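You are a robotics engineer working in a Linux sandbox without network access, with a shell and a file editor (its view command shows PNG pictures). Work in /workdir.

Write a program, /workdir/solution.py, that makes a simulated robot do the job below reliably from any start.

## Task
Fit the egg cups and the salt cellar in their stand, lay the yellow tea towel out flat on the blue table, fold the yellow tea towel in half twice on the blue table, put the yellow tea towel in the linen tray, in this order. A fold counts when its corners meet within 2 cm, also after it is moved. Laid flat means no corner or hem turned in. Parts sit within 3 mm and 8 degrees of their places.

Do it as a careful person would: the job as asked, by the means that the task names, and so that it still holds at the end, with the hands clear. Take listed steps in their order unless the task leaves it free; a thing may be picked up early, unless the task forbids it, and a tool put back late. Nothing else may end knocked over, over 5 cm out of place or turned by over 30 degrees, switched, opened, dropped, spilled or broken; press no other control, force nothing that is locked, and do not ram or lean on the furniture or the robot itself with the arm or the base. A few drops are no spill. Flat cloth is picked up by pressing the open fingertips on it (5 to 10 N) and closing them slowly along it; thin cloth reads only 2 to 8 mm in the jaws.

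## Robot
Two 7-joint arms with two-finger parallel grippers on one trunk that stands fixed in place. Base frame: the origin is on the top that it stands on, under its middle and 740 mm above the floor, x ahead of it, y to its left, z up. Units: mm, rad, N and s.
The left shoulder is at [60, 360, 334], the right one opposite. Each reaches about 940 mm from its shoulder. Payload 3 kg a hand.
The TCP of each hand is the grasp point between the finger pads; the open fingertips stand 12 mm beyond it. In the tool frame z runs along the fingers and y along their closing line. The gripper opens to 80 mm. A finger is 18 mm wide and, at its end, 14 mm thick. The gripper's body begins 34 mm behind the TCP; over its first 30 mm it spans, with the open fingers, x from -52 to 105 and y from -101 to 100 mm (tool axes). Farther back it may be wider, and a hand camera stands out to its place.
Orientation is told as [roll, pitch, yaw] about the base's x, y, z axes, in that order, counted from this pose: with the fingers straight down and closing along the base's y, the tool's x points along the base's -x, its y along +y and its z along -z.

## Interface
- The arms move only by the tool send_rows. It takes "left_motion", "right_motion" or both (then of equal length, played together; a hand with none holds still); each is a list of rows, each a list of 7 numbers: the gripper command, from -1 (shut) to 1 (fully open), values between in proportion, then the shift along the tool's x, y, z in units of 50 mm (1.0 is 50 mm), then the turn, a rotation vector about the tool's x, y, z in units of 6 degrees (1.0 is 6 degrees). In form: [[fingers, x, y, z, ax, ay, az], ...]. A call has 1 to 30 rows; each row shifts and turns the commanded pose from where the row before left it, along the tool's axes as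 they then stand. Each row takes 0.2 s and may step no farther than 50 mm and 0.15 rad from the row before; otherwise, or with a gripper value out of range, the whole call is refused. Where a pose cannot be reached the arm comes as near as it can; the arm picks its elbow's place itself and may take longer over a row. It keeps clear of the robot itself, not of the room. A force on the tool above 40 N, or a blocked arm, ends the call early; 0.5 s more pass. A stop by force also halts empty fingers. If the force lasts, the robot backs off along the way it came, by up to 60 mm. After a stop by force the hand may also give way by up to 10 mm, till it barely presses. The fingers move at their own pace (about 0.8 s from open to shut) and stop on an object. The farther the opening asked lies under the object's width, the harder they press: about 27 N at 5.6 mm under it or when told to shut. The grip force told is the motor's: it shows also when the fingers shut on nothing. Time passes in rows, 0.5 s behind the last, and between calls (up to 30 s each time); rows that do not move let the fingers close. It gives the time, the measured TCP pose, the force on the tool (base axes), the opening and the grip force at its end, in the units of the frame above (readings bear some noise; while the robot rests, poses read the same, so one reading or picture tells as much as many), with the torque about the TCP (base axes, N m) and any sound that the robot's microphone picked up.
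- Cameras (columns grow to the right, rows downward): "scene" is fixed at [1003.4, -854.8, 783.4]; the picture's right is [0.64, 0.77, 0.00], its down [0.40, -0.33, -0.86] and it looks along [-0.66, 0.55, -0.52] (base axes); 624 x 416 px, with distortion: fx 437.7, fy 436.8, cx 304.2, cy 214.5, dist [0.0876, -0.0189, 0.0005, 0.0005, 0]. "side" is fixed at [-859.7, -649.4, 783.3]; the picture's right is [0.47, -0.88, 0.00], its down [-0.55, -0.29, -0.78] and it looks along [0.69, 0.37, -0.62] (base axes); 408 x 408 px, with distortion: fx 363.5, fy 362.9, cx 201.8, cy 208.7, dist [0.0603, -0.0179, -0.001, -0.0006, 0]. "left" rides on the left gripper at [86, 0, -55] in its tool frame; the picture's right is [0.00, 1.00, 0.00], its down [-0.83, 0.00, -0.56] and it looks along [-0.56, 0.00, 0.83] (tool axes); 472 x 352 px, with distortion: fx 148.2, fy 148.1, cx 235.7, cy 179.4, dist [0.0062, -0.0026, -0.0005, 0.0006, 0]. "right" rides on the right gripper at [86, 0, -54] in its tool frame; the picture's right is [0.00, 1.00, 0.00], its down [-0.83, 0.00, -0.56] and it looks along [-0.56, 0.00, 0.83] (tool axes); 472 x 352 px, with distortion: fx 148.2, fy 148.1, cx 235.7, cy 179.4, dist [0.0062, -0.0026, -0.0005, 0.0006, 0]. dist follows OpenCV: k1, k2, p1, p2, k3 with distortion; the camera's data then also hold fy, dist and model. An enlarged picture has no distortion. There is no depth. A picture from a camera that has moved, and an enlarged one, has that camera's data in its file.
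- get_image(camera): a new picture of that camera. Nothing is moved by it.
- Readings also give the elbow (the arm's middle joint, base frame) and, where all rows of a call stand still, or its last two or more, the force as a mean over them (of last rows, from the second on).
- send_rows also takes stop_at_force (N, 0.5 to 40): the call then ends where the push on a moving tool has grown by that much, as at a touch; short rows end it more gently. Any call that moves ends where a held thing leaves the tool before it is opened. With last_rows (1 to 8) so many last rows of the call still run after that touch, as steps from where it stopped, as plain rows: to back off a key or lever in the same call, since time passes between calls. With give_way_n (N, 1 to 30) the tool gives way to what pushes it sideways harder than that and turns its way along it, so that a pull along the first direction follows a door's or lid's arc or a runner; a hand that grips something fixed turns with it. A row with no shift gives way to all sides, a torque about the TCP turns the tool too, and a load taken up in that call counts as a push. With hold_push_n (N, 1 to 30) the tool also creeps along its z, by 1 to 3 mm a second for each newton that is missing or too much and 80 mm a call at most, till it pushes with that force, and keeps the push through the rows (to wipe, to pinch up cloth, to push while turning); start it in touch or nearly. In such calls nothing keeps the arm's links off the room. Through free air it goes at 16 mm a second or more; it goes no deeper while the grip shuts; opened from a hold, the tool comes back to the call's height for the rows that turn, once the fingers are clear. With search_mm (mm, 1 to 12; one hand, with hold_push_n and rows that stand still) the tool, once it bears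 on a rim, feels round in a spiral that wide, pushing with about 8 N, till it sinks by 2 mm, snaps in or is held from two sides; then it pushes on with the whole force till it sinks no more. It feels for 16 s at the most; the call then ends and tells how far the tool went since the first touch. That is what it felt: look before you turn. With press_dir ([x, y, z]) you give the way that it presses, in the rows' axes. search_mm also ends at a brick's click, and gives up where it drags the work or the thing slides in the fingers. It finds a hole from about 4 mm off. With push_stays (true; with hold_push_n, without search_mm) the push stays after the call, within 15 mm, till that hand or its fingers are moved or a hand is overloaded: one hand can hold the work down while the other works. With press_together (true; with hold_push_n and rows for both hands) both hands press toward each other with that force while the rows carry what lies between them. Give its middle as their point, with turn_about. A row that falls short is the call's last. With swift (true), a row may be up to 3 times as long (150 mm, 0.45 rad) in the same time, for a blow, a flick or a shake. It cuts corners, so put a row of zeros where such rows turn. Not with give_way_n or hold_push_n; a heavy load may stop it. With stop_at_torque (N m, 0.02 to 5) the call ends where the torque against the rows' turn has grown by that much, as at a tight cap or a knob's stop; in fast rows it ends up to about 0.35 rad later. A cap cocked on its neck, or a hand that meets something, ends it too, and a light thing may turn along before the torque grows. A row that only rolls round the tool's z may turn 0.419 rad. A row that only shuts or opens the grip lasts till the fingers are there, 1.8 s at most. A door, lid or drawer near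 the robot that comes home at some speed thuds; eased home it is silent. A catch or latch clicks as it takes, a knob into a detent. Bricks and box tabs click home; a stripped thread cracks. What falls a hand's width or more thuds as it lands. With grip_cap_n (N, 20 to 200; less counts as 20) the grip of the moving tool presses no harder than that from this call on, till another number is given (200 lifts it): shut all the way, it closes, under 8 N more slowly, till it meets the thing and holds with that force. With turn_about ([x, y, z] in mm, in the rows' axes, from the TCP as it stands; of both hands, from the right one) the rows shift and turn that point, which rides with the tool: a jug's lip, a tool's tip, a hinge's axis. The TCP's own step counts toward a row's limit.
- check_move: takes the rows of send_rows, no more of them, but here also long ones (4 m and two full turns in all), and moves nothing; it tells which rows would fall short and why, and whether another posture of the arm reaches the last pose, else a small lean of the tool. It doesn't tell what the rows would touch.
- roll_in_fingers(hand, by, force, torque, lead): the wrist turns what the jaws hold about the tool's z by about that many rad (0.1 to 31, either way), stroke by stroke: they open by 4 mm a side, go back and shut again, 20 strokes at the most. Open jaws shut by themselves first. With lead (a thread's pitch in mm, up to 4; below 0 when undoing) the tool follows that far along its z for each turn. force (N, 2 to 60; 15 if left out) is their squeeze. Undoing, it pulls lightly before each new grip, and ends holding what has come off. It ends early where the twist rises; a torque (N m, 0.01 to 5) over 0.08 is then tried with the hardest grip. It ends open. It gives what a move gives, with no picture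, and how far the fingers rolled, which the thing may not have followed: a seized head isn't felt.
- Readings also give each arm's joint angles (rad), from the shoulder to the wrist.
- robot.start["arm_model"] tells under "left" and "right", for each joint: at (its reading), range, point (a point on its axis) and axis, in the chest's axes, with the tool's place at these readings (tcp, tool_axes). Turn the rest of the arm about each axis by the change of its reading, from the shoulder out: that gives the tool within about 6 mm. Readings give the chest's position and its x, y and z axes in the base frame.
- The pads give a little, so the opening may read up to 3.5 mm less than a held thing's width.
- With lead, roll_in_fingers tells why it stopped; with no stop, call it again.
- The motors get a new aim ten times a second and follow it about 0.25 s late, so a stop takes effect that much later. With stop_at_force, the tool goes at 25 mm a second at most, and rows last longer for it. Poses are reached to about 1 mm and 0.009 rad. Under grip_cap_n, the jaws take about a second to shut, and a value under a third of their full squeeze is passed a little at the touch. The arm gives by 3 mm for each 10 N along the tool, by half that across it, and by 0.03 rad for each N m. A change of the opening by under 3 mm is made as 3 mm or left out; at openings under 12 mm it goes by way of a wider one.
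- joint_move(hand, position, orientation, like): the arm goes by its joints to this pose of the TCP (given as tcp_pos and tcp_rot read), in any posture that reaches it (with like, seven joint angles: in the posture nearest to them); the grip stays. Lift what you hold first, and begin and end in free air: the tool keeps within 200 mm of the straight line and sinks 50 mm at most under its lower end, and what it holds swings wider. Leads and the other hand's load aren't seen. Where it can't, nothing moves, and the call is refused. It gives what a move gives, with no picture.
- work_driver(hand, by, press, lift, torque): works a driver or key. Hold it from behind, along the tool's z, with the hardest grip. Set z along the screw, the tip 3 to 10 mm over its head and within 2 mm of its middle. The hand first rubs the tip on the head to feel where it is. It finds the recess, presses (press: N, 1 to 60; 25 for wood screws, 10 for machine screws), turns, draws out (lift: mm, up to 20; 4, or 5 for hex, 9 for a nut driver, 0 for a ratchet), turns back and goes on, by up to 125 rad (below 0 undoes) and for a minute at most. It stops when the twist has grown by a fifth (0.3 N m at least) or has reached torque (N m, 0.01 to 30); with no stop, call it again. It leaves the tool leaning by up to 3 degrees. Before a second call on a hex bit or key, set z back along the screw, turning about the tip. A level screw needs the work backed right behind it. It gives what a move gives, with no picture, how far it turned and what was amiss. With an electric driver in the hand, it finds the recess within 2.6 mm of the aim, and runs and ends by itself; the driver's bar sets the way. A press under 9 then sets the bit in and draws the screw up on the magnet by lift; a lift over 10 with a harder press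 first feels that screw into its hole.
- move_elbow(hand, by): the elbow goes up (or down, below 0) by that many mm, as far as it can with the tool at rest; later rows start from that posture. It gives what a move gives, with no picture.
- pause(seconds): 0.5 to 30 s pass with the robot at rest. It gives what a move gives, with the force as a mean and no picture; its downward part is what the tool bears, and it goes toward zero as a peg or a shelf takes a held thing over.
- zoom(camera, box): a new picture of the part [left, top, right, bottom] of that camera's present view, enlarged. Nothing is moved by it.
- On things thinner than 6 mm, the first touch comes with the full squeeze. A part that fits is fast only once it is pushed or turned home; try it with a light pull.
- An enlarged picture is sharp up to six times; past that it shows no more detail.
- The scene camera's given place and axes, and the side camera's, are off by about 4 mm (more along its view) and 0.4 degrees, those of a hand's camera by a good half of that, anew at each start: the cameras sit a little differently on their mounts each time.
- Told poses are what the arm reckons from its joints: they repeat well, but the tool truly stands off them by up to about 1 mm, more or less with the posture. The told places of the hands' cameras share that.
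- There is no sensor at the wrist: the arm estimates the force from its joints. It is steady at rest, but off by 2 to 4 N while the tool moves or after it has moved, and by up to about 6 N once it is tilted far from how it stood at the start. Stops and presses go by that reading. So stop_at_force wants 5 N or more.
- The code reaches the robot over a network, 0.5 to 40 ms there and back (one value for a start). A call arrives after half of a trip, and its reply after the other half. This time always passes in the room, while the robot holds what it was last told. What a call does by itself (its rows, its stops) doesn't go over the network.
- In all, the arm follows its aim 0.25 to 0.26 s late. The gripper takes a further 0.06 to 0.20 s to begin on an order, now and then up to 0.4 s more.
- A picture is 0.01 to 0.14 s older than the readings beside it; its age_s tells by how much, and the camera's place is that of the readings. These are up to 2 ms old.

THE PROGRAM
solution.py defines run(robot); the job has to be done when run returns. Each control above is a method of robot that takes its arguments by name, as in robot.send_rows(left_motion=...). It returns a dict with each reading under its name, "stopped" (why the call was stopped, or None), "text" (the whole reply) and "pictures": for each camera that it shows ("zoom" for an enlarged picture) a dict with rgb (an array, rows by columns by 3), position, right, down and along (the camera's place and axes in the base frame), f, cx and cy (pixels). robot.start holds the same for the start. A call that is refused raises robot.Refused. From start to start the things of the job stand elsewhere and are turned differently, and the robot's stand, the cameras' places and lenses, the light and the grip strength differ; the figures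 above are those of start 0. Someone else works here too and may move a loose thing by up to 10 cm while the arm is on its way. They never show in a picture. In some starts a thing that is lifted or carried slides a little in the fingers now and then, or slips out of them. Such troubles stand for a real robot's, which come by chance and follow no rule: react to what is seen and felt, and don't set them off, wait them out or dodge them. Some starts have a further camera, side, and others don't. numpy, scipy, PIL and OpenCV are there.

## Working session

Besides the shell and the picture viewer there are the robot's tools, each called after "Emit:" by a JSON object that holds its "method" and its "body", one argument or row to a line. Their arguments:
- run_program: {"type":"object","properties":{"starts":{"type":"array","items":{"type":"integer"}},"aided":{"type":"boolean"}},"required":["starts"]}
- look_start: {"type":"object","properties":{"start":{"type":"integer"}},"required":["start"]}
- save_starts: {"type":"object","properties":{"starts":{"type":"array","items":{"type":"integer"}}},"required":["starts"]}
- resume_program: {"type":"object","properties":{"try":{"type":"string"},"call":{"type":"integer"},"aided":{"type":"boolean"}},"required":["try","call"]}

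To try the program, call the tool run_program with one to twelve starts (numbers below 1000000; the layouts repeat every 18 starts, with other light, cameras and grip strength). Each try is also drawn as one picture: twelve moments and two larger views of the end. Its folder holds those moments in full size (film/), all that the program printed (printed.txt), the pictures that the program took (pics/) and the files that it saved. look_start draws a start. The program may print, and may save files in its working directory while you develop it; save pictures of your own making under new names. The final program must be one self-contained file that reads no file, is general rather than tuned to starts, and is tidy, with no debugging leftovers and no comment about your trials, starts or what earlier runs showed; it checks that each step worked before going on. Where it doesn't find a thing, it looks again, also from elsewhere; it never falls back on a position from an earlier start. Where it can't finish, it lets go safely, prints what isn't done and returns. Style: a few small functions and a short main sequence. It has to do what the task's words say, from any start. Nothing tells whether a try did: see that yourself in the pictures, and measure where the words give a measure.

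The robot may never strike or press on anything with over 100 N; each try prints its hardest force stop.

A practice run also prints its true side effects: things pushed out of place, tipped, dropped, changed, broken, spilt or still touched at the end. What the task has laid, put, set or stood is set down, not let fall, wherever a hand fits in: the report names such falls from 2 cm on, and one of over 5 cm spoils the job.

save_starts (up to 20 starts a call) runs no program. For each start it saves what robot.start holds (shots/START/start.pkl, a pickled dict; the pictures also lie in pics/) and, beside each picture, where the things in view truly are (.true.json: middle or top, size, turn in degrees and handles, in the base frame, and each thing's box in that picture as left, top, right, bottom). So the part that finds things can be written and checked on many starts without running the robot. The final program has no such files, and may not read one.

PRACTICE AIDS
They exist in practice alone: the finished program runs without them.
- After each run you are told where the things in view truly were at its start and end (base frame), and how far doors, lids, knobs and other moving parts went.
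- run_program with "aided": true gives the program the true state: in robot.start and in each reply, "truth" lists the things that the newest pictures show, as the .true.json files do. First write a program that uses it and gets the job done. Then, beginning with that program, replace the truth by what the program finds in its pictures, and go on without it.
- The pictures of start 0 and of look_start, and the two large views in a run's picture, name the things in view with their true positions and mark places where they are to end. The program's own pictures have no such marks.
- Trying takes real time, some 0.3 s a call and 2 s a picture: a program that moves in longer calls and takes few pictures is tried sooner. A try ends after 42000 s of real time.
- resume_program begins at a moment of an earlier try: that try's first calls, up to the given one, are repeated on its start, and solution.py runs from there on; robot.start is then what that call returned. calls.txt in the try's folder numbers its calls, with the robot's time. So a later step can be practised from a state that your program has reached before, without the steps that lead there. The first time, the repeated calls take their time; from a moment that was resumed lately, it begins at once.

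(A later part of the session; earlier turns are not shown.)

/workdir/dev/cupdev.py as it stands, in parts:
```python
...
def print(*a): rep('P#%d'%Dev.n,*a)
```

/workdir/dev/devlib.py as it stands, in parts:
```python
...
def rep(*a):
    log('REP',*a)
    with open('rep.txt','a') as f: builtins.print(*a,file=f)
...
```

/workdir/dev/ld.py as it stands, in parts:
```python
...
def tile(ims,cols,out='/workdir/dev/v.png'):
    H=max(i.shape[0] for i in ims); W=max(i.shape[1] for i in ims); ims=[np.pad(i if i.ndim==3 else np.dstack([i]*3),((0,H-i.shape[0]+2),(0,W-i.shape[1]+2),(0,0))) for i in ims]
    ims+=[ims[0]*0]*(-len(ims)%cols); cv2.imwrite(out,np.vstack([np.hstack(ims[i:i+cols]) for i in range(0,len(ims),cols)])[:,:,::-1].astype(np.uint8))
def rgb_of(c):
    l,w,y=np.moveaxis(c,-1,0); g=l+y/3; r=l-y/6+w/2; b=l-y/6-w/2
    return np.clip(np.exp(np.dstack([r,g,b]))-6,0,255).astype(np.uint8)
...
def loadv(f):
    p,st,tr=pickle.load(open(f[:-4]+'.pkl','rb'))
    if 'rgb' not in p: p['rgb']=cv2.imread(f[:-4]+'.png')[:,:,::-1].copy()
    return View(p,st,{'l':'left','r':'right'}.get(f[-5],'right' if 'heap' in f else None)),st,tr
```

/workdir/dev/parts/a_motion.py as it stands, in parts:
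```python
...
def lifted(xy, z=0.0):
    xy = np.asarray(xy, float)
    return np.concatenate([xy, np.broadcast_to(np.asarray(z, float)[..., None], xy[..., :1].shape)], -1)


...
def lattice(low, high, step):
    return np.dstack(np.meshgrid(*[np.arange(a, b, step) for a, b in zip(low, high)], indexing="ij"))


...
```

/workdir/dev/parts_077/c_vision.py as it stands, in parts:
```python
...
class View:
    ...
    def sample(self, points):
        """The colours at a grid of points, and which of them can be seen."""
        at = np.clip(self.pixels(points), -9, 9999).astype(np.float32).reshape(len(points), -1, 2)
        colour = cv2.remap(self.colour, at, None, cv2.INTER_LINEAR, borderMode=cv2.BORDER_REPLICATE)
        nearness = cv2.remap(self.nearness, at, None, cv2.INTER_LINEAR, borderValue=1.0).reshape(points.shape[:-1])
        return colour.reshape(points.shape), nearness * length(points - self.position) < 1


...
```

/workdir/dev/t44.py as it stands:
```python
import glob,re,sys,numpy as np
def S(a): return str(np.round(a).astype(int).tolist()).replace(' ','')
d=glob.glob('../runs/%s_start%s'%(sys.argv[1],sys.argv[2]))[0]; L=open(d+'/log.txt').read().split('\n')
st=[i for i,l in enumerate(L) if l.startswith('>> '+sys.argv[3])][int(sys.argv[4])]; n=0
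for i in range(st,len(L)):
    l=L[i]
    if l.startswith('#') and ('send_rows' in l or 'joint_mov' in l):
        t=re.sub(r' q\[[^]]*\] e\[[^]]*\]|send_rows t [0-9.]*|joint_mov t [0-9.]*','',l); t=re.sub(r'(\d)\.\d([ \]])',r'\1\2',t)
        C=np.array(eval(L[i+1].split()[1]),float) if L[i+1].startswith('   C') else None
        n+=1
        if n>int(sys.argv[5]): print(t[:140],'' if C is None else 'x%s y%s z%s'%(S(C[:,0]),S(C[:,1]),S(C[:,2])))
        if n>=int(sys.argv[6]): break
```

```bash
cd /workdir/dev; python3 t44.py 079 193 take_right_edge 1 0 40 | cut -c1-230; echo; python3 t44.py 079 208 take_right_edge 1 0 40 | cut -c1-230
```

```text
#420  r [-30 -850 460 239 0 -0] F[-2,2,-1] w23.9/0  
#421  l [171 -176 201 -0 0 0] F[1,0,0] w24.5/0  x[404,355,353,399] y[-159,188,198,-155] z[9,14,1,1]
#422  l [171 -176 100 6 -0 0] F[2,0,1] w42.5/0  x[404,355,353,399] y[-159,188,198,-155] z[9,14,1,1]
#423  l [170 -176 42 6 -0 4] F[1,0,0] w42.5/0  x[404,355,353,399] y[-159,188,198,-155] z[9,14,1,1]
#424  l [171 -176 18 6 -0 4] F[2,1,1] w42.5/0  x[404,355,353,399] y[-159,188,198,-155] z[9,14,1,1]
#425  l [171 -176 17 6 -0 4] F[2,0,1] w42.5/0  x[404,355,353,399] y[-159,188,198,-155] z[9,14,1,1]
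#426  l [170 -176 14 6 -0 4] F[2,1,1] w42.5/0  x[404,355,353,399] y[-159,188,198,-155] z[9,14,1,1]
#427  l [170 -176 14 6 -0 4] F[2,1,4] w42.5/0  x[404,355,353,399] y[-159,188,198,-155] z[9,14,1,1]
#428  l [170 -176 14 6 -0 4] F[2,3,7] w42.2/0  x[404,355,353,399] y[-159,188,198,-155] z[9,14,1,1]
#429  l [169 -157 19 6 -0 5] F[1,0,15] w4.7/41  x[401,355,353,396] y[-159,188,198,-155] z[10,14,1,3]
#430  l [169 -156 20 6 -0 5] F[2,0,11] w4.0/41  x[400,355,353,396] y[-159,188,198,-155] z[10,14,1,4]
#431  l [168 -154 31 6 -0 5] F[1,0,-1] w2.5/41  x[400,355,353,396] y[-159,188,198,-155] z[12,14,1,4]
#432  r [383 -147 126 -269 -42 -0] F[-3,0,1] w23.9/0  
#433  r [417 -148 51 90 -42 0] F[-3,-1,-2] w80.0/0  x[400,355,353,396] y[-159,188,198,-155] z[12,14,1,4]
#434  r [362 -148 -0 90 -42 0] F[-4,0,0] w80.0/0  x[400,355,353,396] y[-159,188,198,-155] z[10,14,1,4]
#435  r [354 -148 43 90 -42 0] F[-4,0,-1] w80.0/0  x[384,355,353,383] y[-152,188,198,-151] z[38,14,1,27]
#436  r [379 -148 20 90 -42 -0] F[-3,1,-2] w12.1/0  x[391,355,353,386] y[-149,188,198,-149] z[36,14,1,28]
#437  r [378 -148 21 90 -42 -0] F[-4,1,-1] w3.1/4  x[391,355,353,386] y[-152,188,198,-150] z[35,14,1,28]
#438  l [126 162 27 6 0 -0] F[5,-3,12] w2.5/41 r [338 178 24 -64 -37 11] F[-6,-3,0] w3.7/7  x[349,354,351,342] y[176,199,205,179] z[38,8,1,32]
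#439  l [127 162 25 6 0 -0] F[6,0,22] w2.5/41 r [337 179 25 -64 -37 11] F[-6,-3,0] w3.7/7  x[349,354,351,342] y[176,198,205,179] z[39,11,1,33]
#440  l [127 162 25 6 0 -0] F[8,2,30] w2.5/40 r [337 179 25 -64 -37 11] F[-6,-3,0] w3.7/6  x[348,354,351,342] y[176,198,205,179] z[39,11,1,33]
#441  l [128 162 28 6 0 -0] F[1,-1,1] w24.5/0 r [337 179 25 -64 -36 11] F[-4,0,3] w15.5/0  x[350,356,354,348] y[197,201,207,185] z[40,9,1,34]
#442  l [122 163 43 6 -0 0] F[0,0,-1] w24.5/0 r [382 179 40 -64 -22 11] F[-4,1,1] w15.5/0  x[360,361,358,357] y[214,202,206,201] z[1,2,1,6]
#443  l [125 162 51 6 0 0] F[0,0,-1] w24.5/0 r [382 179 39 -64 -22 11] F[-2,1,1] w15.5/0  x[360,361,358,357] y[214,202,206,201] z[1,2,1,6]
#444  l [124 162 109 6 0 0] F[2,-1,-2] w24.5/0  x[360,361,358,357] y[214,202,206,201] z[1,2,1,6]
#445  l [139 232 147 -10 -4 5] F[2,-1,0] w24.5/0  
#446  l [129 380 400 -90 0 -0] F[2,-2,-1] w24.5/0  
#447  r [382 179 130 -65 0 0] F[-3,0,0] w15.5/0  x[360,361,358,357] y[214,202,206,201] z[1,2,1,6]
#448  l [189 315 299 -90 -0 0] F[1,0,1] w24.5/0 r [189 -115 298 90 -0 0] F[-3,0,1] w15.5/0  x[360,361,358,357] y[214,202,206,201] z[1,2,1,6]
#450  r [190 -115 300 89 0 -0] F[-4,0,1] w15.5/0  
#453  r [288 49 90 97 -0 -0] F[-4,2,1] w43.7/0  x[360,361,358,357] y[214,202,206,201] z[1,2,1,6]
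#454  r [288 49 21 97 -0 0] F[-1,1,2] w43.7/0  x[362,362,359,358] y[212,199,203,198] z[1,2,1,6]
#455  r [288 50 20 97 -0 0] F[-2,2,2] w43.7/0  x[362,363,359,358] y[211,199,202,198] z[1,2,1,6]
#456  r [288 50 19 97 -0 0] F[-2,2,3] w43.7/0  x[363,363,359,359] y[211,198,202,197] z[1,2,1,6]
#457  r [287 50 19 97 -0 0] F[-2,2,3] w43.7/0  x[363,363,359,359] y[210,198,202,197] z[1,2,1,6]
#458  r [326 54 16 93 -0 -0] F[-2,1,0] w43.7/0  x[386,387,383,383] y[212,199,202,199] z[1,2,1,6]
#459  r [325 54 57 93 -0 -0] F[-4,0,-2] w43.7/0  x[386,387,383,383] y[212,199,202,199] z[1,2,1,6]
#460  r [326 54 109 93 -0 -0] F[-3,0,1] w43.7/0  x[386,387,383,383] y[212,199,202,199] z[1,2,1,6]
#461  r [-30 -850 460 239 0 0] F[-4,1,1] w43.7/0  
#462  l [180 516 350 -90 -0 -0] F[2,-1,0] w24.5/0  

#401  r [-29 -849 460 239 0 0] F[0,-1,0] w24.3/0  
#402  l [170 -181 199 0 -0 0] F[2,2,0] w24.3/0  x[403,353,353,403] y[-154,196,197,-150] z[-6,7,15,-5]
#403  l [170 -180 99 6 -0 0] F[1,1,1] w42.3/0  x[403,353,353,403] y[-154,196,197,-150] z[-6,7,15,-5]
#405  l [170 -180 41 6 -0 5] F[0,-1,3] w42.3/0  x[403,353,353,403] y[-154,196,197,-150] z[-6,7,15,-5]
#406  l [169 -180 16 6 -0 5] F[0,1,0] w42.3/0  x[403,353,353,403] y[-154,196,197,-150] z[-6,7,15,-5]
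#407  l [170 -180 15 6 -0 5] F[0,1,4] w42.3/0  x[403,353,353,403] y[-154,196,197,-150] z[-6,7,15,-5]
#408  l [170 -180 15 6 -0 4] F[0,2,7] w42.3/0  x[403,353,353,403] y[-154,196,197,-150] z[-6,7,15,-5]
#409  l [169 -159 17 6 -0 5] F[-2,-2,10] w8.1/19  x[401,353,353,401] y[-155,196,197,-152] z[-5,7,15,-4]
#410  l [169 -159 19 6 -0 5] F[0,-1,6] w6.6/13  x[400,353,353,400] y[-155,196,197,-151] z[-5,7,15,-4]
#411  l [167 -159 33 6 -0 5] F[0,0,1] w2.1/43  x[398,353,353,399] y[-155,196,197,-152] z[-5,7,15,-4]
#412  r [383 -147 125 -270 -42 -0] F[1,-3,1] w24.3/0  
#413  r [418 -147 50 90 -42 0] F[0,-1,0] w79.8/0  x[398,353,353,399] y[-155,196,197,-152] z[-5,7,15,-4]
#414  r [362 -147 -0 90 -42 0] F[-1,-3,1] w79.8/0  x[398,353,353,399] y[-155,196,197,-152] z[-5,7,15,-4]
#415  r [353 -147 44 90 -42 0] F[1,-1,1] w79.8/0  x[388,353,353,389] y[-152,196,197,-148] z[29,7,15,30]
#416  r [378 -147 21 90 -42 0] F[0,0,1] w12.3/0  x[389,353,353,391] y[-150,196,197,-145] z[31,7,15,34]
#417  r [378 -147 21 90 -42 0] F[0,0,1] w2.7/43  x[389,353,353,391] y[-150,196,197,-146] z[31,7,15,34]
#418  l [130 164 25 6 -0 0] F[4,-2,8] w2.1/42 r [338 178 28 -64 -37 11] F[-5,-1,5] w2.7/43  x[346,352,349,351] y[181,204,208,173] z[42,7,10,41]
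#419  l [130 164 24 6 0 0] F[4,0,15] w2.1/43 r [340 177 27 -64 -37 11] F[-5,3,8] w2.7/42  x[346,352,351,352] y[180,204,208,172] z[41,7,11,40]
#420  l [130 166 26 6 0 0] F[0,0,-1] w24.3/0 r [338 178 29 -64 -37 11] F[0,-1,0] w15.6/0  x[342,351,350,351] y[186,203,206,177] z[44,7,13,41]
#421  l [127 162 49 6 0 -0] F[2,1,-2] w24.3/0 r [388 175 37 -65 -23 11] F[-1,-2,0] w15.6/0  x[358,352,350,368] y[207,204,209,199] z[6,2,5,4]
#422  l [126 162 106 6 0 -0] F[1,2,0] w24.3/0  x[358,352,350,368] y[207,204,209,199] z[6,2,5,4]
#423  l [130 380 399 -90 0 0] F[1,1,-1] w24.3/0  
#424  r [388 175 127 -65 0 -0] F[0,0,0] w15.6/0  x[358,352,350,368] y[207,204,209,199] z[6,2,5,4]
#425  l [189 314 299 -89 0 0] F[2,2,2] w24.3/0 r [189 -113 298 89 0 -0] F[0,-2,-1] w15.6/0  x[358,352,350,368] y[207,204,209,199] z[6,2,5,4]
#427  l [189 314 299 -89 0 -0] F[1,0,0] w24.3/0  
#428  r [221 -122 211 88 -1 -11] F[0,0,1] w15.6/0  
#429  r [190 -114 300 89 0 -0] F[0,-1,0] w15.6/0  
#432  r [292 40 90 99 -0 -0] F[-1,-2,-1] w43.5/0  x[357,352,349,368] y[207,204,209,199] z[6,2,5,4]
#433  r [292 40 20 99 -0 0] F[0,-1,3] w43.5/0  x[357,352,349,368] y[206,202,206,197] z[6,2,4,4]
#434  r [292 40 19 99 -0 0] F[0,-1,3] w43.5/0  x[357,352,349,368] y[206,202,206,197] z[6,2,4,4]
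#435  r [292 40 19 99 -0 0] F[0,-1,4] w43.5/0  x[357,352,349,368] y[206,202,206,197] z[6,2,4,4]
#436  r [325 46 18 95 -0 0] F[-1,0,1] w43.5/0  x[361,356,354,373] y[213,209,213,206] z[3,1,2,4]
#437  r [325 46 58 95 -0 0] F[0,-1,-3] w43.5/0  x[361,356,354,373] y[213,209,213,206] z[3,1,2,4]
#438  r [325 45 109 95 -0 0] F[0,-1,-2] w43.5/0  x[361,356,354,373] y[213,209,213,206] z[3,1,2,4]
#439  r [728 -775 330 -11 -0 -4] F[0,-2,-1] w43.5/0  
#440  r [-30 -850 459 -120 0 0] F[0,-2,-1] w43.5/0  
#441  l [190 514 349 -90 -0 -0] F[0,0,1] w24.3/0  
#443  l [184 398 129 -0 -0 -0] F[2,1,0] w24.3/0  
#444  l [185 399 52 -0 -0 -0] F[0,0,1] w32.1/0  x[361,356,354,373] y[213,209,213,206] z[3,1,2,4]
#445  l [185 399 29 -1 -0 -0] F[1,0,1] w32.1/0  x[361,356,354,373] y[213,209,213,206] z[3,1,2,4]
```

```bash
cd /workdir/dev; for s in 193 208; do python3 t44.py 079 $s take_right_edge -1 5 32 | cut -c1-230; echo; done
```

```text
#484  l [180 7 17 8 -0 5] F[2,-1,0] w41.9/0  x[386,387,383,383] y[212,199,202,199] z[1,2,1,6]
#485  l [180 7 16 8 -0 5] F[2,-1,0] w41.9/0  x[386,387,383,383] y[212,199,202,199] z[1,2,1,6]
#486  l [180 7 15 8 -0 5] F[0,-1,3] w41.9/0  x[386,387,383,383] y[212,199,202,199] z[1,2,1,6]
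#487  l [180 7 15 8 -0 4] F[0,1,5] w41.5/0  x[386,387,383,383] y[212,199,202,199] z[1,2,1,6]
#488  l [180 7 14 8 -0 4] F[0,-1,6] w41.9/0  x[386,387,383,383] y[212,199,202,199] z[1,2,1,6]
#489  l [178 28 15 8 -0 5] F[1,-2,6] w4.7/25  x[382,385,381,378] y[207,192,195,195] z[1,2,1,5]
#490  l [178 29 15 8 -0 5] F[2,-2,1] w4.7/26  x[382,385,381,378] y[207,192,195,195] z[1,2,1,5]
#491  l [177 29 33 8 -0 5] F[1,0,-1] w4.7/25  x[382,385,381,378] y[207,192,195,195] z[1,2,1,5]
#492  r [383 53 126 -270 -42 -0] F[-2,1,0] w43.7/0  
#493  r [418 52 50 90 -42 -0] F[-3,0,-2] w79.7/0  x[382,385,381,378] y[207,192,195,195] z[1,2,1,5]
#494  r [362 52 -0 90 -42 -0] F[-5,-1,1] w79.7/0  x[382,385,381,378] y[206,192,194,194] z[1,2,1,5]
#495  r [353 53 44 90 -42 -0] F[-3,0,1] w79.7/0  x[382,385,381,378] y[206,191,194,194] z[1,2,1,5]
#496  r [378 52 20 90 -42 -0] F[-5,-1,-1] w11.8/7  x[382,386,382,378] y[206,191,193,194] z[1,2,1,5]
#497  r [378 52 20 90 -42 -0] F[-5,-1,0] w5.0/12  x[382,386,383,378] y[206,190,193,194] z[1,2,1,5]
#498  l [160 99 224 7 11 1] F[1,1,0] w4.7/25 r [356 121 224 97 -19 -24] F[-5,1,0] w4.7/11  x[385,390,395,375] y[171,175,164,182] z[101,116,111,107]
#499  l [428 220 224 -89 -0 -11] F[2,-2,-1] w4.3/25 r [429 20 223 0 -25 28] F[-3,0,0] w4.7/11  x[474,474,462,485] y[-13,-20,-23,-3] z[94,112,109,99]
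#500  l [187 220 60 -89 -0 -11] F[3,0,-1] w4.3/25 r [189 22 59 -0 -13 15] F[-2,1,0] w4.7/12  x[326,305,305,321] y[-12,-22,-23,-5] z[1,5,1,4]
#501  l [-58 219 35 -90 -8 10] F[1,0,1] w4.3/25 r [-58 22 32 -0 -15 1] F[-3,0,0] w4.7/12  x[90,69,69,86] y[-5,-17,-18,3] z[6,10,6,9]
#502  l [-59 219 35 -90 -8 10] F[1,0,0] w30.4/0 r [-58 22 33 -0 -15 1] F[-3,0,0] w56.4/0  x[90,70,69,88] y[-4,-17,-18,3] z[6,10,6,8]
#503  l [-59 219 71 -90 -8 10] F[0,-1,-1] w30.4/0 r [-58 22 68 -0 -15 1] F[-2,0,-1] w56.4/0  x[90,70,69,87] y[-4,-17,-18,3] z[6,10,6,8]
#504  l [11 220 150 -90 -8 10] F[0,-1,0] w30.4/0 r [12 21 148 -0 -15 1] F[-2,2,1] w56.4/0  x[90,70,69,87] y[-4,-17,-18,3] z[6,10,6,8]
#506  r [-30 -849 459 -120 -0 0] F[-1,0,0] w56.4/0  
#507  l [120 106 350 -90 -0 0] F[1,0,-2] w30.4/0  
#509  l [120 106 350 -90 -0 0] F[1,0,-2] w30.4/0  
#511  l [117 106 128 -90 0 -0] F[1,-1,0] w30.4/0  
#512  l [117 105 52 -90 0 -0] F[0,1,-1] w30.4/0  
#513  l [117 106 29 -90 0 -0] F[2,1,1] w30.4/0  

#462  l [177 -5 19 11 -1 5] F[0,1,2] w41.7/0  x[361,357,354,373] y[213,209,213,207] z[3,1,2,4]
#463  l [176 -4 17 11 -1 5] F[1,0,0] w41.7/0  x[361,357,354,373] y[213,209,213,207] z[3,1,2,4]
#464  l [176 -4 16 11 -1 5] F[1,0,2] w41.7/0  x[361,357,354,373] y[213,209,213,207] z[3,1,2,4]
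#465  l [177 -4 15 11 -1 4] F[0,2,8] w41.7/0  x[361,357,354,373] y[213,209,213,207] z[3,1,2,4]
#466  l [177 -4 15 11 -1 4] F[-1,2,10] w41.7/0  x[361,357,354,373] y[213,209,213,207] z[3,1,2,4]
#467  l [173 16 14 11 -0 5] F[-2,-2,6] w4.5/10  x[362,357,354,374] y[213,209,214,206] z[3,1,2,4]
#468  l [173 17 16 11 -1 5] F[1,0,1] w4.2/8  x[362,357,354,374] y[213,209,214,206] z[3,1,2,4]
#469  l [173 16 16 11 -1 5] F[1,1,1] w8.4/0  x[362,357,354,374] y[213,209,214,206] z[3,1,2,4]
#470  l [173 16 16 11 -1 5] F[2,1,1] w3.0/26  x[362,357,354,374] y[213,209,214,206] z[3,1,2,4]
#471  l [173 16 33 11 -1 5] F[0,2,-1] w3.0/26  x[362,357,354,374] y[213,209,214,206] z[3,1,2,4]
#472  r [719 -786 344 -11 -2 16] F[1,-2,0] w43.5/0  
#473  r [383 54 125 90 -42 0] F[1,-3,1] w43.5/0  
#474  r [418 54 51 90 -42 0] F[0,-1,2] w79.5/0  x[362,357,354,374] y[213,209,214,206] z[3,1,2,4]
#475  r [362 54 -0 89 -42 -0] F[0,-3,0] w79.5/0  x[362,357,354,374] y[213,209,214,206] z[3,1,2,4]
#476  r [354 54 44 89 -42 -0] F[0,-2,0] w79.5/0  x[362,357,354,374] y[213,208,214,206] z[3,1,2,4]
#477  r [379 53 19 89 -42 0] F[0,-1,2] w10.5/0  x[362,357,354,374] y[213,209,214,206] z[3,1,2,4]
#478  r [378 54 21 89 -42 -0] F[-2,-1,3] w4.5/14  x[363,359,356,375] y[213,210,214,206] z[3,1,2,4]
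#479  l [156 86 225 11 11 2] F[4,-2,-2] w3.0/26 r [355 124 226 100 -19 -11] F[-3,1,-1] w4.2/12  x[376,383,382,371] y[181,135,175,184] z[74,86,93,59]
#480  l [430 210 224 -90 2 -10] F[-2,1,-1] w2.7/26 r [430 6 224 -0 -25 28] F[1,0,1] w3.9/12  x[506,448,495,503] y[-10,-21,-13,-2] z[65,78,83,47]
#481  l [189 211 59 -89 -0 -11] F[-1,-3,0] w2.7/26 r [190 7 59 -0 -13 15] F[5,1,1] w3.9/12  x[359,327,327,369] y[-12,-26,-24,-11] z[3,3,4,1]
#482  l [-60 211 35 -89 -0 -11] F[-3,-3,0] w2.7/26 r [-58 8 34 -0 -11 12] F[4,1,2] w4.2/12  x[110,85,86,115] y[-18,-28,-26,-16] z[31,10,11,36]
#483  l [-61 210 33 -89 -0 -11] F[-1,0,1] w29.7/0 r [-58 9 35 -0 -10 13] F[1,-1,-1] w56.4/0  x[109,85,86,114] y[-18,-28,-25,-16] z[30,8,9,35]
#484  l [-60 211 71 -90 -0 -11] F[0,0,-2] w29.7/0 r [-59 5 69 -0 -11 12] F[1,-2,-2] w56.4/0  x[109,85,86,114] y[-18,-28,-25,-16] z[30,8,9,35]
#485  l [10 211 151 -90 -0 -11] F[-1,2,0] w29.7/0 r [10 6 148 -0 -11 12] F[0,-2,0] w56.4/0  x[109,85,86,114] y[-18,-28,-25,-16] z[30,8,9,35]
#487  r [771 -600 329 -55 7 10] F[1,0,0] w56.4/0  
#488  r [-29 -850 459 -120 0 -0] F[1,-3,0] w56.4/0  
#489  l [120 98 350 -90 -0 0] F[1,1,-2] w29.7/0  
```

```bash
cd /workdir/dev; cat t54.py; cat parts/c_vision.py | sed -n 1,75p; ls ../runs/079_start193 | head -80 | tr '\n' ' '
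```

```text
from ld import *
import re
ims=[]
for s in sys.argv[2:]:
    R='/workdir/runs/%s_start%s/'%(sys.argv[1],s); L=open(R+'log.txt').read()
    for m in re.finditer(r'(s\d+_see_tray_l)\n(?:[^#].*\n)*?REP intray',L):
        v,st,tr=loadv(R+m[1]+'.png'); T=tab(tr) if 'blue table' in tr else Table((210,-100),0); t=tr['linen tray inside'][0]
        C=np.array(tr['yellow tea towel'][0]['own_corners']); c=np.array(t['top'][:2]); a=np.radians(t['yaw'])+np.pi/2
        if turned(C[:,:2].mean(0)-c,-a)[0]>0: a+=np.pi
        g=lattice((-175,-130),(175,130),.8); col,_=v.sample(lifted(c+turned(g,a),9.)); im=rgb_of(col).copy()
        for p in turned(C[:,:2]-c,-a): q=((p-(-175,-130))/.8).astype(int); cv2.circle(im,(int(q[1]),int(q[0])),1,(255,0,0),-1)
        cv2.putText(im,s,(5,430),0,.6,(0,0,0),2); ims.append(im); break
tile(ims,4)


# ---------------------------------------------------------------- pictures

CAMERA_PLACE = np.array([86.0, 0.0, -55.0])
CAMERA_AXES = np.array([[0.0, 1.0, 0.0], [-0.83, 0.0, -0.56], [-0.56, 0.0, 0.83]])


class View:
    """A picture, as brightness, warmth (red over blue) and yellowness (green over the two), all logarithmic."""

    def __init__(self, picture, state, hand=None):
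        self.position = np.array(picture["position"], float)
        self.axes = np.array([picture[key] for key in ("right", "down", "along")], float)
        self.matrix = np.array([picture["f"], picture.get("fy", picture["f"]), picture["cx"], picture["cy"]])
        self.dist = np.array(picture.get("dist", np.zeros(5)), float)
        red, green, blue = np.moveaxis(np.log(picture["rgb"] + np.float32(6)), -1, 0)
        self.colour = np.dstack([(red + green + blue) / 3, red - blue, 2 * green - red - blue]).astype(np.float32)
        self.size = np.array(red.shape[::-1])
        self.nearness = self.hiding(state, hand)

    def pixels(self, points):
        local = (np.asarray(points, float) - self.position) @ self.axes.T
        flat = local[..., :2] / np.maximum(local[..., 2:], 1e-3)
        r2 = np.minimum(dot(flat, flat), 6.0)
        return flat * (1 + self.dist[0] * r2 + self.dist[1] * r2 ** 2) * self.matrix[:2] + self.matrix[2:]

    def hiding(self, state, hand):
        """For each pixel, one over the distance of the arm or the mast that it shows."""
        balls = [arm_balls(h, state[h + "_joint angles"])[:-len(HAND_BALLS) - 2 if h == hand else None] for h in HANDS]
        balls = np.vstack(balls + [MAST_BALLS] + [foot_balls(h) for h in HANDS])
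        grid = np.dstack(np.meshgrid(*[np.arange(0, n, 4.0) + 1.5 for n in self.size]))
        rays = unit(lifted((grid - self.matrix[2:]) / self.matrix[:2], 1.0) @ self.axes)
        way = balls[:, :3] - self.position
        hits = rays @ way.T > np.sqrt(np.maximum(length(way) ** 2 - balls[:, 3] ** 2, 1.0))
        nearness = (hits / np.maximum(length(way) - balls[:, 3] / 2, 1.0)).max(-1)
        if hand:
            x, y, z = np.moveaxis(rays @ Rotation.from_euler("xyz", state[hand + "_tcp_rot"]).as_matrix() @ DOWN, -1, 0)
            nearness[(-x > 1.05 * z) & (abs(y) < -0.8 * x) | (-x > 2.0 * z)] = 1.0
        return cv2.resize(nearness.astype(np.float32), tuple(self.size), interpolation=cv2.INTER_LINEAR)

    def sample(self, points):
        """The colours at a grid of points, and which of them can be seen."""
        at = np.clip(self.pixels(points), -9, 9999).astype(np.float32).reshape(len(points), -1, 2)
        colour = cv2.remap(self.colour, at, None, cv2.INTER_LINEAR, borderMode=cv2.BORDER_REPLICATE)
        nearness = cv2.remap(self.nearness, at, None, cv2.INTER_LINEAR, borderValue=1.0).reshape(points.shape[:-1])
        return colour.reshape(points.shape), nearness * length(points - self.position) < 1


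def zoomed(rig, camera, pixels, size):
    """A picture that is enlarged to those pixels of a camera's view."""
    pixels = np.clip(pixels, 0, size)
    half = np.clip(size * max(np.ptp(pixels, axis=0) / size) / 2 + size / 100, size / 12, size / 2)
    middle = np.clip((pixels.min(0) + pixels.max(0)) / 2, half, size - half)
    picture = rig.call("zoom", camera=camera, box=np.r_[middle - half, middle + half].round().tolist())["pictures"]["zoom"]
    return View(picture, rig.state, camera if camera in HANDS else None)


def look(rig, hand, points=None):
    """A picture by a hand's camera: whole, or enlarged to the given points."""
    if points is None:
        return View(rig.call("get_image", camera=hand)["pictures"][hand], rig.state, hand)
    lens, tool = rig.robot.start["pictures"][hand], rig.measured(hand)
    local = ((points - tool[:3]) @ axes_of(tool) - CAMERA_PLACE) @ CAMERA_AXES.T
    pixels = local[:, :2] / np.maximum(local[:, 2:], 1.0) * lens["f"] + [lens["cx"], lens["cy"]]
    return zoomed(rig, hand, pixels, np.array(lens["rgb"].shape[1::-1]))


def fixed_views(rig, points):
    """Pictures by the cameras that are fixed in the room, enlarged to the given points."""
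    views = []
    for camera in set(rig.robot.start["pictures"]) - set(HANDS):
        lens = View(rig.robot.start["pictures"][camera], rig.state)
        views.append(zoomed(rig, camera, lens.pixels(points), lens.size))
    return views
calls.txt film film.png log.txt pics printed.txt rep.txt s01_survey_parts_r.pkl s01_survey_parts_r.png s02_look_closely_r.pkl s02_look_closely_r.png s03_refit_stand_r.pkl s03_refit_stand_r.png s04_seat_part_r.pkl s04_seat_part_r.png s05_seat_part_r.pkl s05_seat_part_r.png s06_refit_stand_r.pkl s06_refit_stand_r.png s07_look_closely_r.pkl s07_look_closely_r.png s08_survey_parts_r.pkl s08_survey_parts_r.png s09_survey_parts_r.pkl s09_survey_parts_r.png s10_survey_parts_r.pkl s10_survey_parts_r.png s11_look_closely_r.pkl s11_look_closely_r.png s12_refit_stand_r.pkl s12_refit_stand_r.png s13_seat_part_r.pkl s13_seat_part_r.png s14_seat_part_r.pkl s14_seat_part_r.png s15_refit_stand_r.pkl s15_refit_stand_r.png s16_look_closely_r.pkl s16_look_closely_r.png s17_refit_stand_r.pkl s17_refit_stand_r.png s18_seat_part_r.pkl s18_seat_part_r.png s19_seat_part_r.pkl s19_seat_part_r.png s20_refit_stand_r.pkl s20_refit_stand_r.png s21_look_closely_r.pkl s21_look_closely_r.png s22_refit_stand_r.pkl s22_refit_stand_r.png s23_seat_part_r.pkl s23_seat_part_r.png s24_seat_part_r.pkl s24_seat_part_r.png s25_refit_stand_r.pkl s25_refit_stand_r.png s26_look_closely_r.pkl s26_look_closely_r.png s27_refit_stand_r.pkl s27_refit_stand_r.png s28_seat_part_r.pkl s28_seat_part_r.png s29_seat_part_r.pkl s29_seat_part_r.png s30_refit_stand_r.pkl s30_refit_stand_r.png s31_survey_parts_r.pkl s31_survey_parts_r.png s32_survey_parts_r.pkl s32_survey_parts_r.png s33_see_tray_l.pkl s33_see_tray_l.png s34_see_tray_l.pkl s34_see_tray_l.png s35_see_tray_l.pkl s35_see_tray_l.png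 s36__l.pkl s36__l.png s37__r.pkl 
```

```bash
cd /workdir/dev; ls ../runs/079_start193 | grep -v pkl | tail -14 | tr '\n' ' '; cat ld.py | head -50; cat > t55.py <<'E'
from ld import *
import re
ims=[]
for s in sys.argv[2:]:
    R='/workdir/runs/%s_start%s/'%(sys.argv[1],s); L=open(R+'log.txt').read()
    for m in re.finditer(r'(s\d+_see_tray_l)\n(?:[^#].*\n)*?REP intray',L):
        v,st,tr=loadv(R+m[1]+'.png')
        C=np.array(tr['yellow tea towel'][0]['own_corners']); c=C[:,:2].mean(0)
        g=lattice(c-60,c+60,.3); col,_=v.sample(lifted(g,9.)); im=rgb_of(col).copy()
        for p in C[:,:2]: q=((p-c+60)/.3).astype(int); cv2.circle(im,(int(q[1]),int(q[0])),2,(255,0,0),-1)
        cv2.putText(im,s,(5,390),0,.6,(0,0,0),2); ims.append(im); break
tile(ims,3)
E
python3 t55.py 079 193 196 197 198 200 208
```

```text
s65_fold_once_r.png s66_twice_folded_l.png s67_twice_folded_r.png s68_see_tray_l.png s69_see_tray_l.png s70_twice_folded_l.png s71_twice_folded_r.png s72_loaded_s.png s73_see_tray_l.png s74_see_tray_l.png s75_see_tray_l.png s76_see_tray_l.png s77_end_s.png solution.py import glob,pickle,json,sys
for _f in sorted(glob.glob('/workdir/dev/parts/*.py')): exec(compile(open(_f).read(),_f,'exec'))
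np.set_printoptions(precision=2,suppress=True,linewidth=200)
def tile(ims,cols,out='/workdir/dev/v.png'):
    H=max(i.shape[0] for i in ims); W=max(i.shape[1] for i in ims); ims=[np.pad(i if i.ndim==3 else np.dstack([i]*3),((0,H-i.shape[0]+2),(0,W-i.shape[1]+2),(0,0))) for i in ims]
    ims+=[ims[0]*0]*(-len(ims)%cols); cv2.imwrite(out,np.vstack([np.hstack(ims[i:i+cols]) for i in range(0,len(ims),cols)])[:,:,::-1].astype(np.uint8))
def rgb_of(c):
    l,w,y=np.moveaxis(c,-1,0); g=l+y/3; r=l-y/6+w/2; b=l-y/6-w/2
    return np.clip(np.exp(np.dstack([r,g,b]))-6,0,255).astype(np.uint8)
def tab(tr): t=tr['blue table'][0]; return Table(t['top'][:2],wrap(np.radians(t['yaw'])+np.pi/2))
def loadv(f):
    p,st,tr=pickle.load(open(f[:-4]+'.pkl','rb'))
    if 'rgb' not in p: p['rgb']=cv2.imread(f[:-4]+'.png')[:,:,::-1].copy()
    return View(p,st,{'l':'left','r':'right'}.get(f[-5],'right' if 'heap' in f else None)),st,tr
```

View /workdir/dev/v.png

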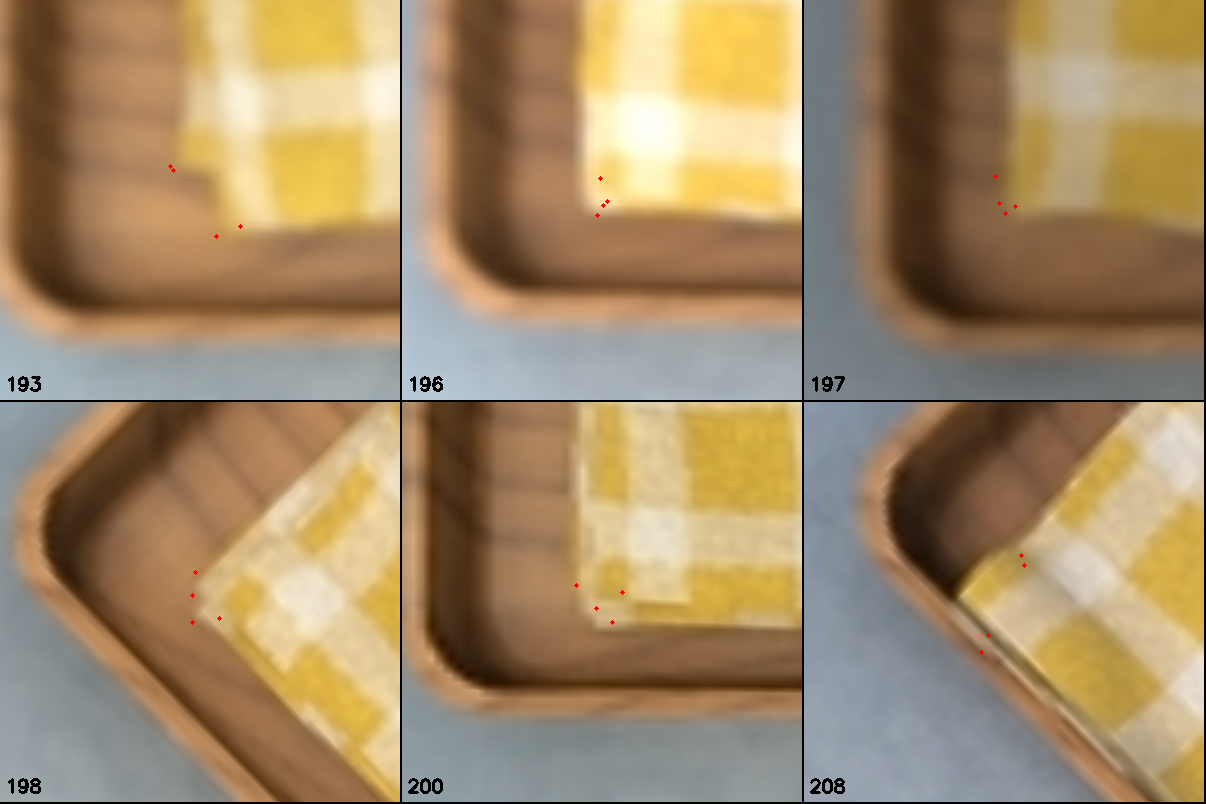

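```bash
cd /workdir/dev; cat t51.py; python3 t51.py 079 | cut -c1-1500
```

```text
import sys,re,glob
for f in sorted(glob.glob('/workdir/runs/%s_start*/rep.txt'%sys.argv[1])):
    out=[]
    for l in open(f):
        m=re.match(r'F#(\d+) z\[(.*?)\] off\[(.*?)\] tip\[(.*?)\] m(\d+) ?(FLAT)?',l)
        if m:
            z,o,t=[eval(m[k]) for k in(2,3,4)]
            out.append(''.join('%s%d/%d%s'%('abcd'[k],o[k],t[k],'^%d'%z[k]*(z[k]>8)) for k in range(4) if o[k]>11 or t[k]>9 or z[k]>8)+('m'+m[5])*(int(m[5])>8)+('=OK#'+m[1] if m[6] else '.'))
        elif l.strip() in('in','out','ramp'): out.append(l[0].upper())
        elif l.startswith('P#'): out.append('\n   '+l.split()[0]+' '+l.strip()[-22:])
        elif l.startswith('span') and not 490<int(l[5:])<500: out.append('s'+l[5:].strip())
        elif l.startswith('pcor') and 'X' in l: out.append('x')
        elif l.startswith('pfet'): out.append('FETCH')
        elif l.startswith('sv#') and 'A0.' in l and float(l.split()[1][1:])>.5: out.append(l.split()[1])
    print(f.split('/')[3][-3:],' '.join(out))
192 
   P#37  is not in the fingers 
   P#123  is not in the fingers 
   P#207  is not in the fingers 
   P#224 no longer where it was FETCH s579 s447 I a37/12b11/13d21/13m40. s488 O a19/10b30/12d14/18^17m27. s486 O a46/12b19/3d14/16^16m26. s481 I a28/13^25d16/9m15. R d17/8m15. O c10/11d7/6^16. R d5/6^12=OK#532 
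   P#559 first fold is not true s580 s431 I A0.80 
   P#642 owel does not lie flat A0.80 s580 s448 I a18/14b14/7d24/9^27m31. s487 O a30/12b16/4m22. s481 O a30/12b17/2c19/13m20. s482 I a17/8^19b18/11^14d14/9m18. R a12/17^20b12/8^12d5/12m19. O a8/7^15b7/9^12c7/5^14d21/13^20m14. R a5/4^10b6/5^9c6/4^14d12/6^18m14. s490 O a5/6^10b9/8^12c2/7^13d10/10^18m13. R a5/6^9b9/8^12c3/6^9d10/8^18m12. s488 I a24/12^21d7/18^31m19. O c18/12m10. R c33/18m9. I m9. R a20/9d16/14. x O c19/19m10. R m10.
193 
   P#31  is not in the fingers FETCH s519 s549 A0.56 s580 s487 I a6/7^12b4/5^13=OK#383
194 
   P#59  is not in the fingers 
   P#119  is not in the fingers 
   P#179 no longer where it was FETCH s580 s453 I 
   P#301 owel does not lie flat s580 s447 I 
   P#382 owel does not lie flat s580 s436 I a30/8b89/7d5/6^12m51. s412 
   P#498 long edge of the towel s564 s428 I 
   P#586 owel does not lie flat 
   P#603 folded and in the tray
195 FETCH 
   P#230 el cannot be picked up s571 I a5/5^16c7/11. 
   P#348 first fold is not true s407 s580 I d10/11^15. x O c9/10d9/7^14. R d6/6^11=OK#537 
   P#565 first fold is not true s413 s382 s535 A0.59 s580 s480 I a6/10d9/9^14. O b16/13c8/2^15d11/8^15m10. R b14/8c12/5^16d6/6^9=OK#819 
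   P#842 first fold is not true 
   P#858 folded and in the tray
196 FETCH s508 A0.53 s580 
   P#333 el cannot be picked up s562 s458 I a21/13b4/5^9c16/15d50/20m60. O a15/14b13/9^13c15/15d9/4^9. R b16/12c33/18d7/3^9. I a17/13d5/3^12. R a28/18d6/3^12. x x s487 O =OK#615
197 
   P#30  is not in the fingers FETCH 
   P#199 ped out of the fingers s580 s437 I A0.78 
   P#289 owel does not lie flat A0.78 s405 A0.56 s580 I a45/18b12/15d25/2^15m21. O a10/3^13c3/3^12=OK#510 
   P#628 folded within the tray
198 FETCH s580 s439 I a36/8^24b32/11d10/14^18m39. x a35/12^30b31/10d9/15^18m38. s463 O a31/2b40/7d10/11^17m21. s454 O a34/5b31/3d10/9^18m27. s464 I a43/9b35/4d8/13m27. s470 O a28/4^15b34/4c10/11d13/9^21m17. R a28/6^15b34/4c25/13d5/6^12m16. s467 O a30/3^15b33/3c30/9d8/5^14m27. s452 I a36/4^19b36/3d30/11^11m29. s470 O a37/3b30/3d14/16^15m18. R a36/3b31/4d6/10m18. s465 O a36/3b25/5d6/8^9m18. R a36/4b25/5d7/8^9m18. s459 I a37/5^20b37/2d10/7^19m17. R a35/8^14b37/3d2/4^12m18. s467 O a35/2^14b39/5c8/11d6/4^12m17. R a35/4^14b37/5c19/17d6/3^12m18. 
   P#619 owel does not lie flat a36/5^14b37/5c19/18d6/4^12m18. a36/5^14b38/5c19/17d7/4^12m18. x s448 O a35/3^15b35/2c24/6d8/5^12m31. s450 O a36/5^15b28/6^13c32/8^10d9/5^12m37. s460 I A0.77 
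   P#734 owel does not lie flat A0.77 s580 s481 I a27/10^21d18/3m19. O a8/8^12d11/6^18=OK#852
199 
   P#38 no longer where it was 
   P#74 annot get to its place 
   P#109 annot get to its place 
   P#141 annot get to its place 
   P#174 annot get to its place 
   P#207 annot get to its place 
   P#246 annot get to its place FETCH s548 s580 
   P#397 s now the measured one s552 s462 I a10/16^10c46/22^19d27/5^25m37. s481 O a10/9^10c15/13^22d17/14m22. s482 O a10/8^10c17/4d4/10m30. s479 I a27/4c10/11d48/30^25m30. x s489 O a6/4^9b27/8c15/15d3/2^9m24. O a6/6^9b37/12c11/11d6/7^10m27. I a43/12c13/12d20/7m27. O a14/11^11b14/11c19/17^10d1/4^9m14. R a11/10m13. O b17/9c18/13m13. R a10/10b23/8. I a22/8d22/20m16. O a10/6^12b9/13m13. R a10/6^12m12. 
   P#798 owel does not lie flat a11/5^12d8/10m12. a11/5^12m12. O a10/6^12c13/12d9/11m19. s488 O a9/6^12b10/10d8/10m12. R a9/5^11b22/6d8/10m10. I a35/13c11/8^13d26/7m18. R a17/7c8/9^9d25/8m16. x O a33/15^15b20/11. R a14/9^19b25/8=OK#991 A0.51 
   P#1014 first fold is not true s387
200 
   P#79 heir way to an egg cup FETCH s580 s455 I a15/5d10/5^32m17. O a8/10^14b8/10. R a4/7^9c20/9=OK#314
201 
   P#63 heir way to an egg cup FETCH s580 I a21/5d20/2m18. x s490 O a5/6^14c13/12d9/5^11. R a5/6^12c35/18d7/7^9. s487 I a7/9^12=OK#378 
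   P#425 annot get to its place s419 
   P#620 he towel cannot be got s458 s580 s298 
   P#799 long edge of the towel s579 s439 I a28/14^17b37/4d20/16^16m37. s468 O a32/5b35/11d17/12^16m21. s448 O a31/1b34/10c9/5^12d17/12^16m24. s447 I a40/10b33/7d11/19^37m29. s459 O a30/7^10b40/5c15/10d9/5^11m21. s457 O a30/7^10b37/4c25/25^27d9/5^11m19. s437 I a45/10^15b34/4d14/15^11m23. s468 O a38/8b32/9d14/14^11m18.
203 
   P#129 no longer where it was FETCH s580 s463 I a14/19^41b9/12d22/17^19m39. x x x a30/5^42c12/14d21/18^19m36. s466 I b20/5d23/21^18m14. s485 O b22/5d16/13^17m15. R b22/5d8/7^13m16. x s485 I a15/13d11/21^17m11. x s489 O b48/25d18/19^25m11. O a38/3b47/16d17/17^24m40. I a76/14b9/16^16d18/7^13m37. O a7/8^9b1/3^11c16/16d18/8^21. R a6/9^9b1/4^10c32/16d11/4^14. I a9/11b61/12d8/4^12m46. O 
   P#685 owel does not lie flat s580 s472 I a18/17b34/30c7/11d6/6^18m35. x O a18/20c35/4d8/3^17m14. O a10/11^10c39/7d7/4^15m19. I a36/16^22b9/11^10d44/7m25. O b11/13c11/10d20/21^16. O b23/7d20/22^16m17. I a32/12^11b5/17c14/12^12d17/5m22. x O a6/9^13c15/17d13/6^18m12. R d8/2^13. I a14/13d5/3^14. R a21/16d5/2^14. O b12/14c22/16d6/2^12.
208 FETCH s572 s418 
   P#240 long edge of the towel s511 A0.53 s580 s480 I a8/8^16=OK#366 
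   P#503 folded within the tray
```

```bash
cd /workdir/dev; cat > t56.py <<'E'
import sys,re,glob
for run in sys.argv[1:]:
  for f in sorted(glob.glob('/workdir/runs/%s_start*/rep.txt'%run)):
    out=[]
    for l in open(f):
        l=l.strip()
        if re.match(r'e\d+ a\d+',l): out.append(l.replace(' ',''))
        elif l.startswith('ptip'): out[-1]+=':'+l[5:].split('/')[0]
        elif l.startswith('span'): 
            if out: out.append('s'+l[5:])
            if len(out)>2 and out[-2][0]=='e' and out[-3][0]=='s' and int(out[-3][1:])>550 or len(out)>3 and out[-2][0]=='e' and 'X' in out[-3] and out[-4][0]=='s': print(run,f.split('/')[3][-3:],' '.join(out[-7:])); out=[]
        elif l.startswith('pcor'): out=[]
E
python3 t56.py 079; cat cupdev.py | head -60
```

```text
079 192 e21a125:l2.5 e0a102:r2.5 s579 e0a104:r2.5 s447
079 192 e2a110:l1.8 e17a105:r6.2 s580 e0a106:l2.5 s431
079 192 e8a125:l6.0 e3a113:r2.5 s580 e4a121:r2.1 s448
079 193 e1a108:r2.5 s549 e1a97:l2.5 e4a61:r1.9 s580 e5a113:l2.5 s487
079 194 e2a99:l2.5 e4a100:r3.2 s580 e4a118:r3.1 s453
079 194 e13a98:l2.7 e5a100:r2.5 s580 e9a113:r2.5 s447
079 194 e6a116:l2.0 e5a129:r2.3 s580 e4a101:r2.5 s436
079 194 e53a109:l2.6 e1a100:r2.7 s564 e2a133:r3.2 s428
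079 195 e40a95:lX e36a101:lX e81a109:l2.3 e5a99:r2.1 s571 e3a96:l2.5 s492
079 195 e190a115:r6.9 s407 e3a106:l2.3 e2a100:r2.1 s580 e1a100:r2.5 s496
079 195 e29a105:r3.8 s535 e3a103:l2.1 e3a108:r2.7 s580 e0a108:r2.7 s480
079 196 e86a58:rX e111a124:l3.3 e1a98:l2.6 e4a108:r3.0 s562 e5a124:l3.0 s458
079 197 e30a100:l3.4 e66a107:r11.4 e1a104:l2.2 e38a148:r2.9 s580 e3a107:l2.5 s437
079 197 e74a120:l14.1 e39a142:l4.5 e33a110:l10.9 e2a116:r1.9 s580 e4a109:r2.5 s496
079 198 e16a123:l2.5 e2a79:r2.7 s580 e4a107:r2.7 s439
079 198 e41a99:l2.3 e1a110:r2.5 s580 e2a118:l2.2 s481
079 199 s580 e1a97 e4a101:l3.0 e5a108:r2.5 s552 e2a105:l2.8 s462
079 200 e4a99:l2.6 e4a79:r2.6 s580 e1a107:l2.9 s455
079 201 e3a109:lX e4a104:l3.5 e3a104:r2.8 s580 e0a102:l2.8 s491
079 201 e1a105:r3.1 s458 e2a110:l2.1 e11a138:r2.8 s580 e51a62:r2.1 s298
079 201 e87a110:l13.6 e2a110:l2.8 e8a71:r3.1 s579 e2a104:r2.4 s439
079 203 e12a110:lX e2a112:l2.4 e0a97:r2.4 s580 e5a106:r2.4 s463
079 203 e1a101:l2.4 e7a93:r2.4 s580 e2a95:r2.4 s472
079 208 e34a110:l2.4 e1a103:r1.8 s572 e6a137:r3.0 s418
079 208 e59a106:r3.0 s511 e5a112:l2.7 e2a104:r2.4 s580 e2a114:r2.1 s480
def truth_of(kind): return np.array([t['centre'] for t in Dev.truth['banded egg cup' if kind is CUP else 'blue salt cellar']])
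def true_stand(): t=Dev.truth['egg cup stand'][0]; return np.array(t['centre'][:2]),np.radians(t['yaw'])
def perr(kind,xy): P=truth_of(kind)[:,:2]; return (nearest(P,xy)-xy)
def F1(a): return str(np.round(np.asarray(a,float),1).tolist()).replace(' ','')
def w_sp(st,rig,T,*a):
    rep('survey #%d t%d'%(Dev.n,rig.state['t']),st.whole,'stand',S(st.stand[0]-true_stand()[0]),'seated',len(st.seated),*['%s%d'%(('c' if p.kind is CUP else 's')+'L'*(p.lie is not None),length(perr(p.kind,p.xy))) for p in st.loose+st.fallen])
watch('survey_parts',w_sp)
watch('look_closely',lambda r,rig,h,p,reach: log('close',F1(perr(p.kind,r)),F1(r-p.xy)))
watch('take_part',lambda r,rig,p,re: log('took',re.hand,'cost',int(re.cost),'w',rig.width(re.hand)))
watch('round_edge',lambda r,v,g,reach,z,rad,*a: log('edge',rad,F1(r-g),'true',F1(nearest(holes_of(true_stand(),CUP if rad>15 else SALT),r)-r if z==STAND_TOP else perr(CUP if rad>15 else SALT,r))))
watch('refit_stand',lambda r,rig,h,st: log('refit',F1(st.stand[0]-true_stand()[0]),F1(np.degrees(wrap(st.stand[1]-true_stand()[1],0,np.pi/2)))))
def w_seat(r,rig,st,kind,re):
    P=truth_of(kind); k=np.argmin(length(P[:,:2]-re.low[:2])); rep('seat #%d'%Dev.n,re.hand[0],'p%.1f'%length(re.low[4:]),len(st.seated),'off %.0f z%d'%(length(holes_of(true_stand(),kind)-P[k,:2]).min(),P[k,2]))
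watch('seat_part',w_seat)
watch('set_down',lambda r,rig,h,kind,low: rep('set_down #%d'%Dev.n,h[0],'p%.1f'%length(low[4:])))
watch('ease_stand',lambda r,rig,T,st: log("eased",T.eased))
_mp=move_part
def move_part(rig,T,st,part,moves):
    moves=sorted(moves,key=lambda m:m[0]); log('options',[(t.hand[0],round(length(t.low[4:]),1),round(length(p.low[4:]),1),int(min(t.cost,999)),int(min(p.cost,999)),d) for c,t,p,d in moves[:6]])
    r=_mp(rig,T,st,part,moves)
    if not r: rep('no move',S(T.of(part.xy)))
    return r
watch('move_part'); watch('pick_up_fallen')
_fl=Kind.fit_lying
def fit_lying(self,V,g):
    l,s=_fl(self,V,g); t=min(Dev.truth['banded egg cup' if self is CUP else 'blue salt cellar'],key=lambda t:length(t['centre']-l[:3]))
    rep('lie',self.name[-3:],S(Dev.table.of(l)),'%.2f'%s,'err',S(l[:3]-t['centre']),'h%d'%np.degrees(wrap(l[3]-np.radians(t['yaw']+90),0,np.pi)),'rise %d/%d'%(np.degrees(l[4]),90-t['tilt'])); return l,s
Kind.fit_lying=fit_lying
watch('travel',lambda r,*a: r or log('NO WAY'))
def print(*a): rep('P#%d'%Dev.n,*a)
```

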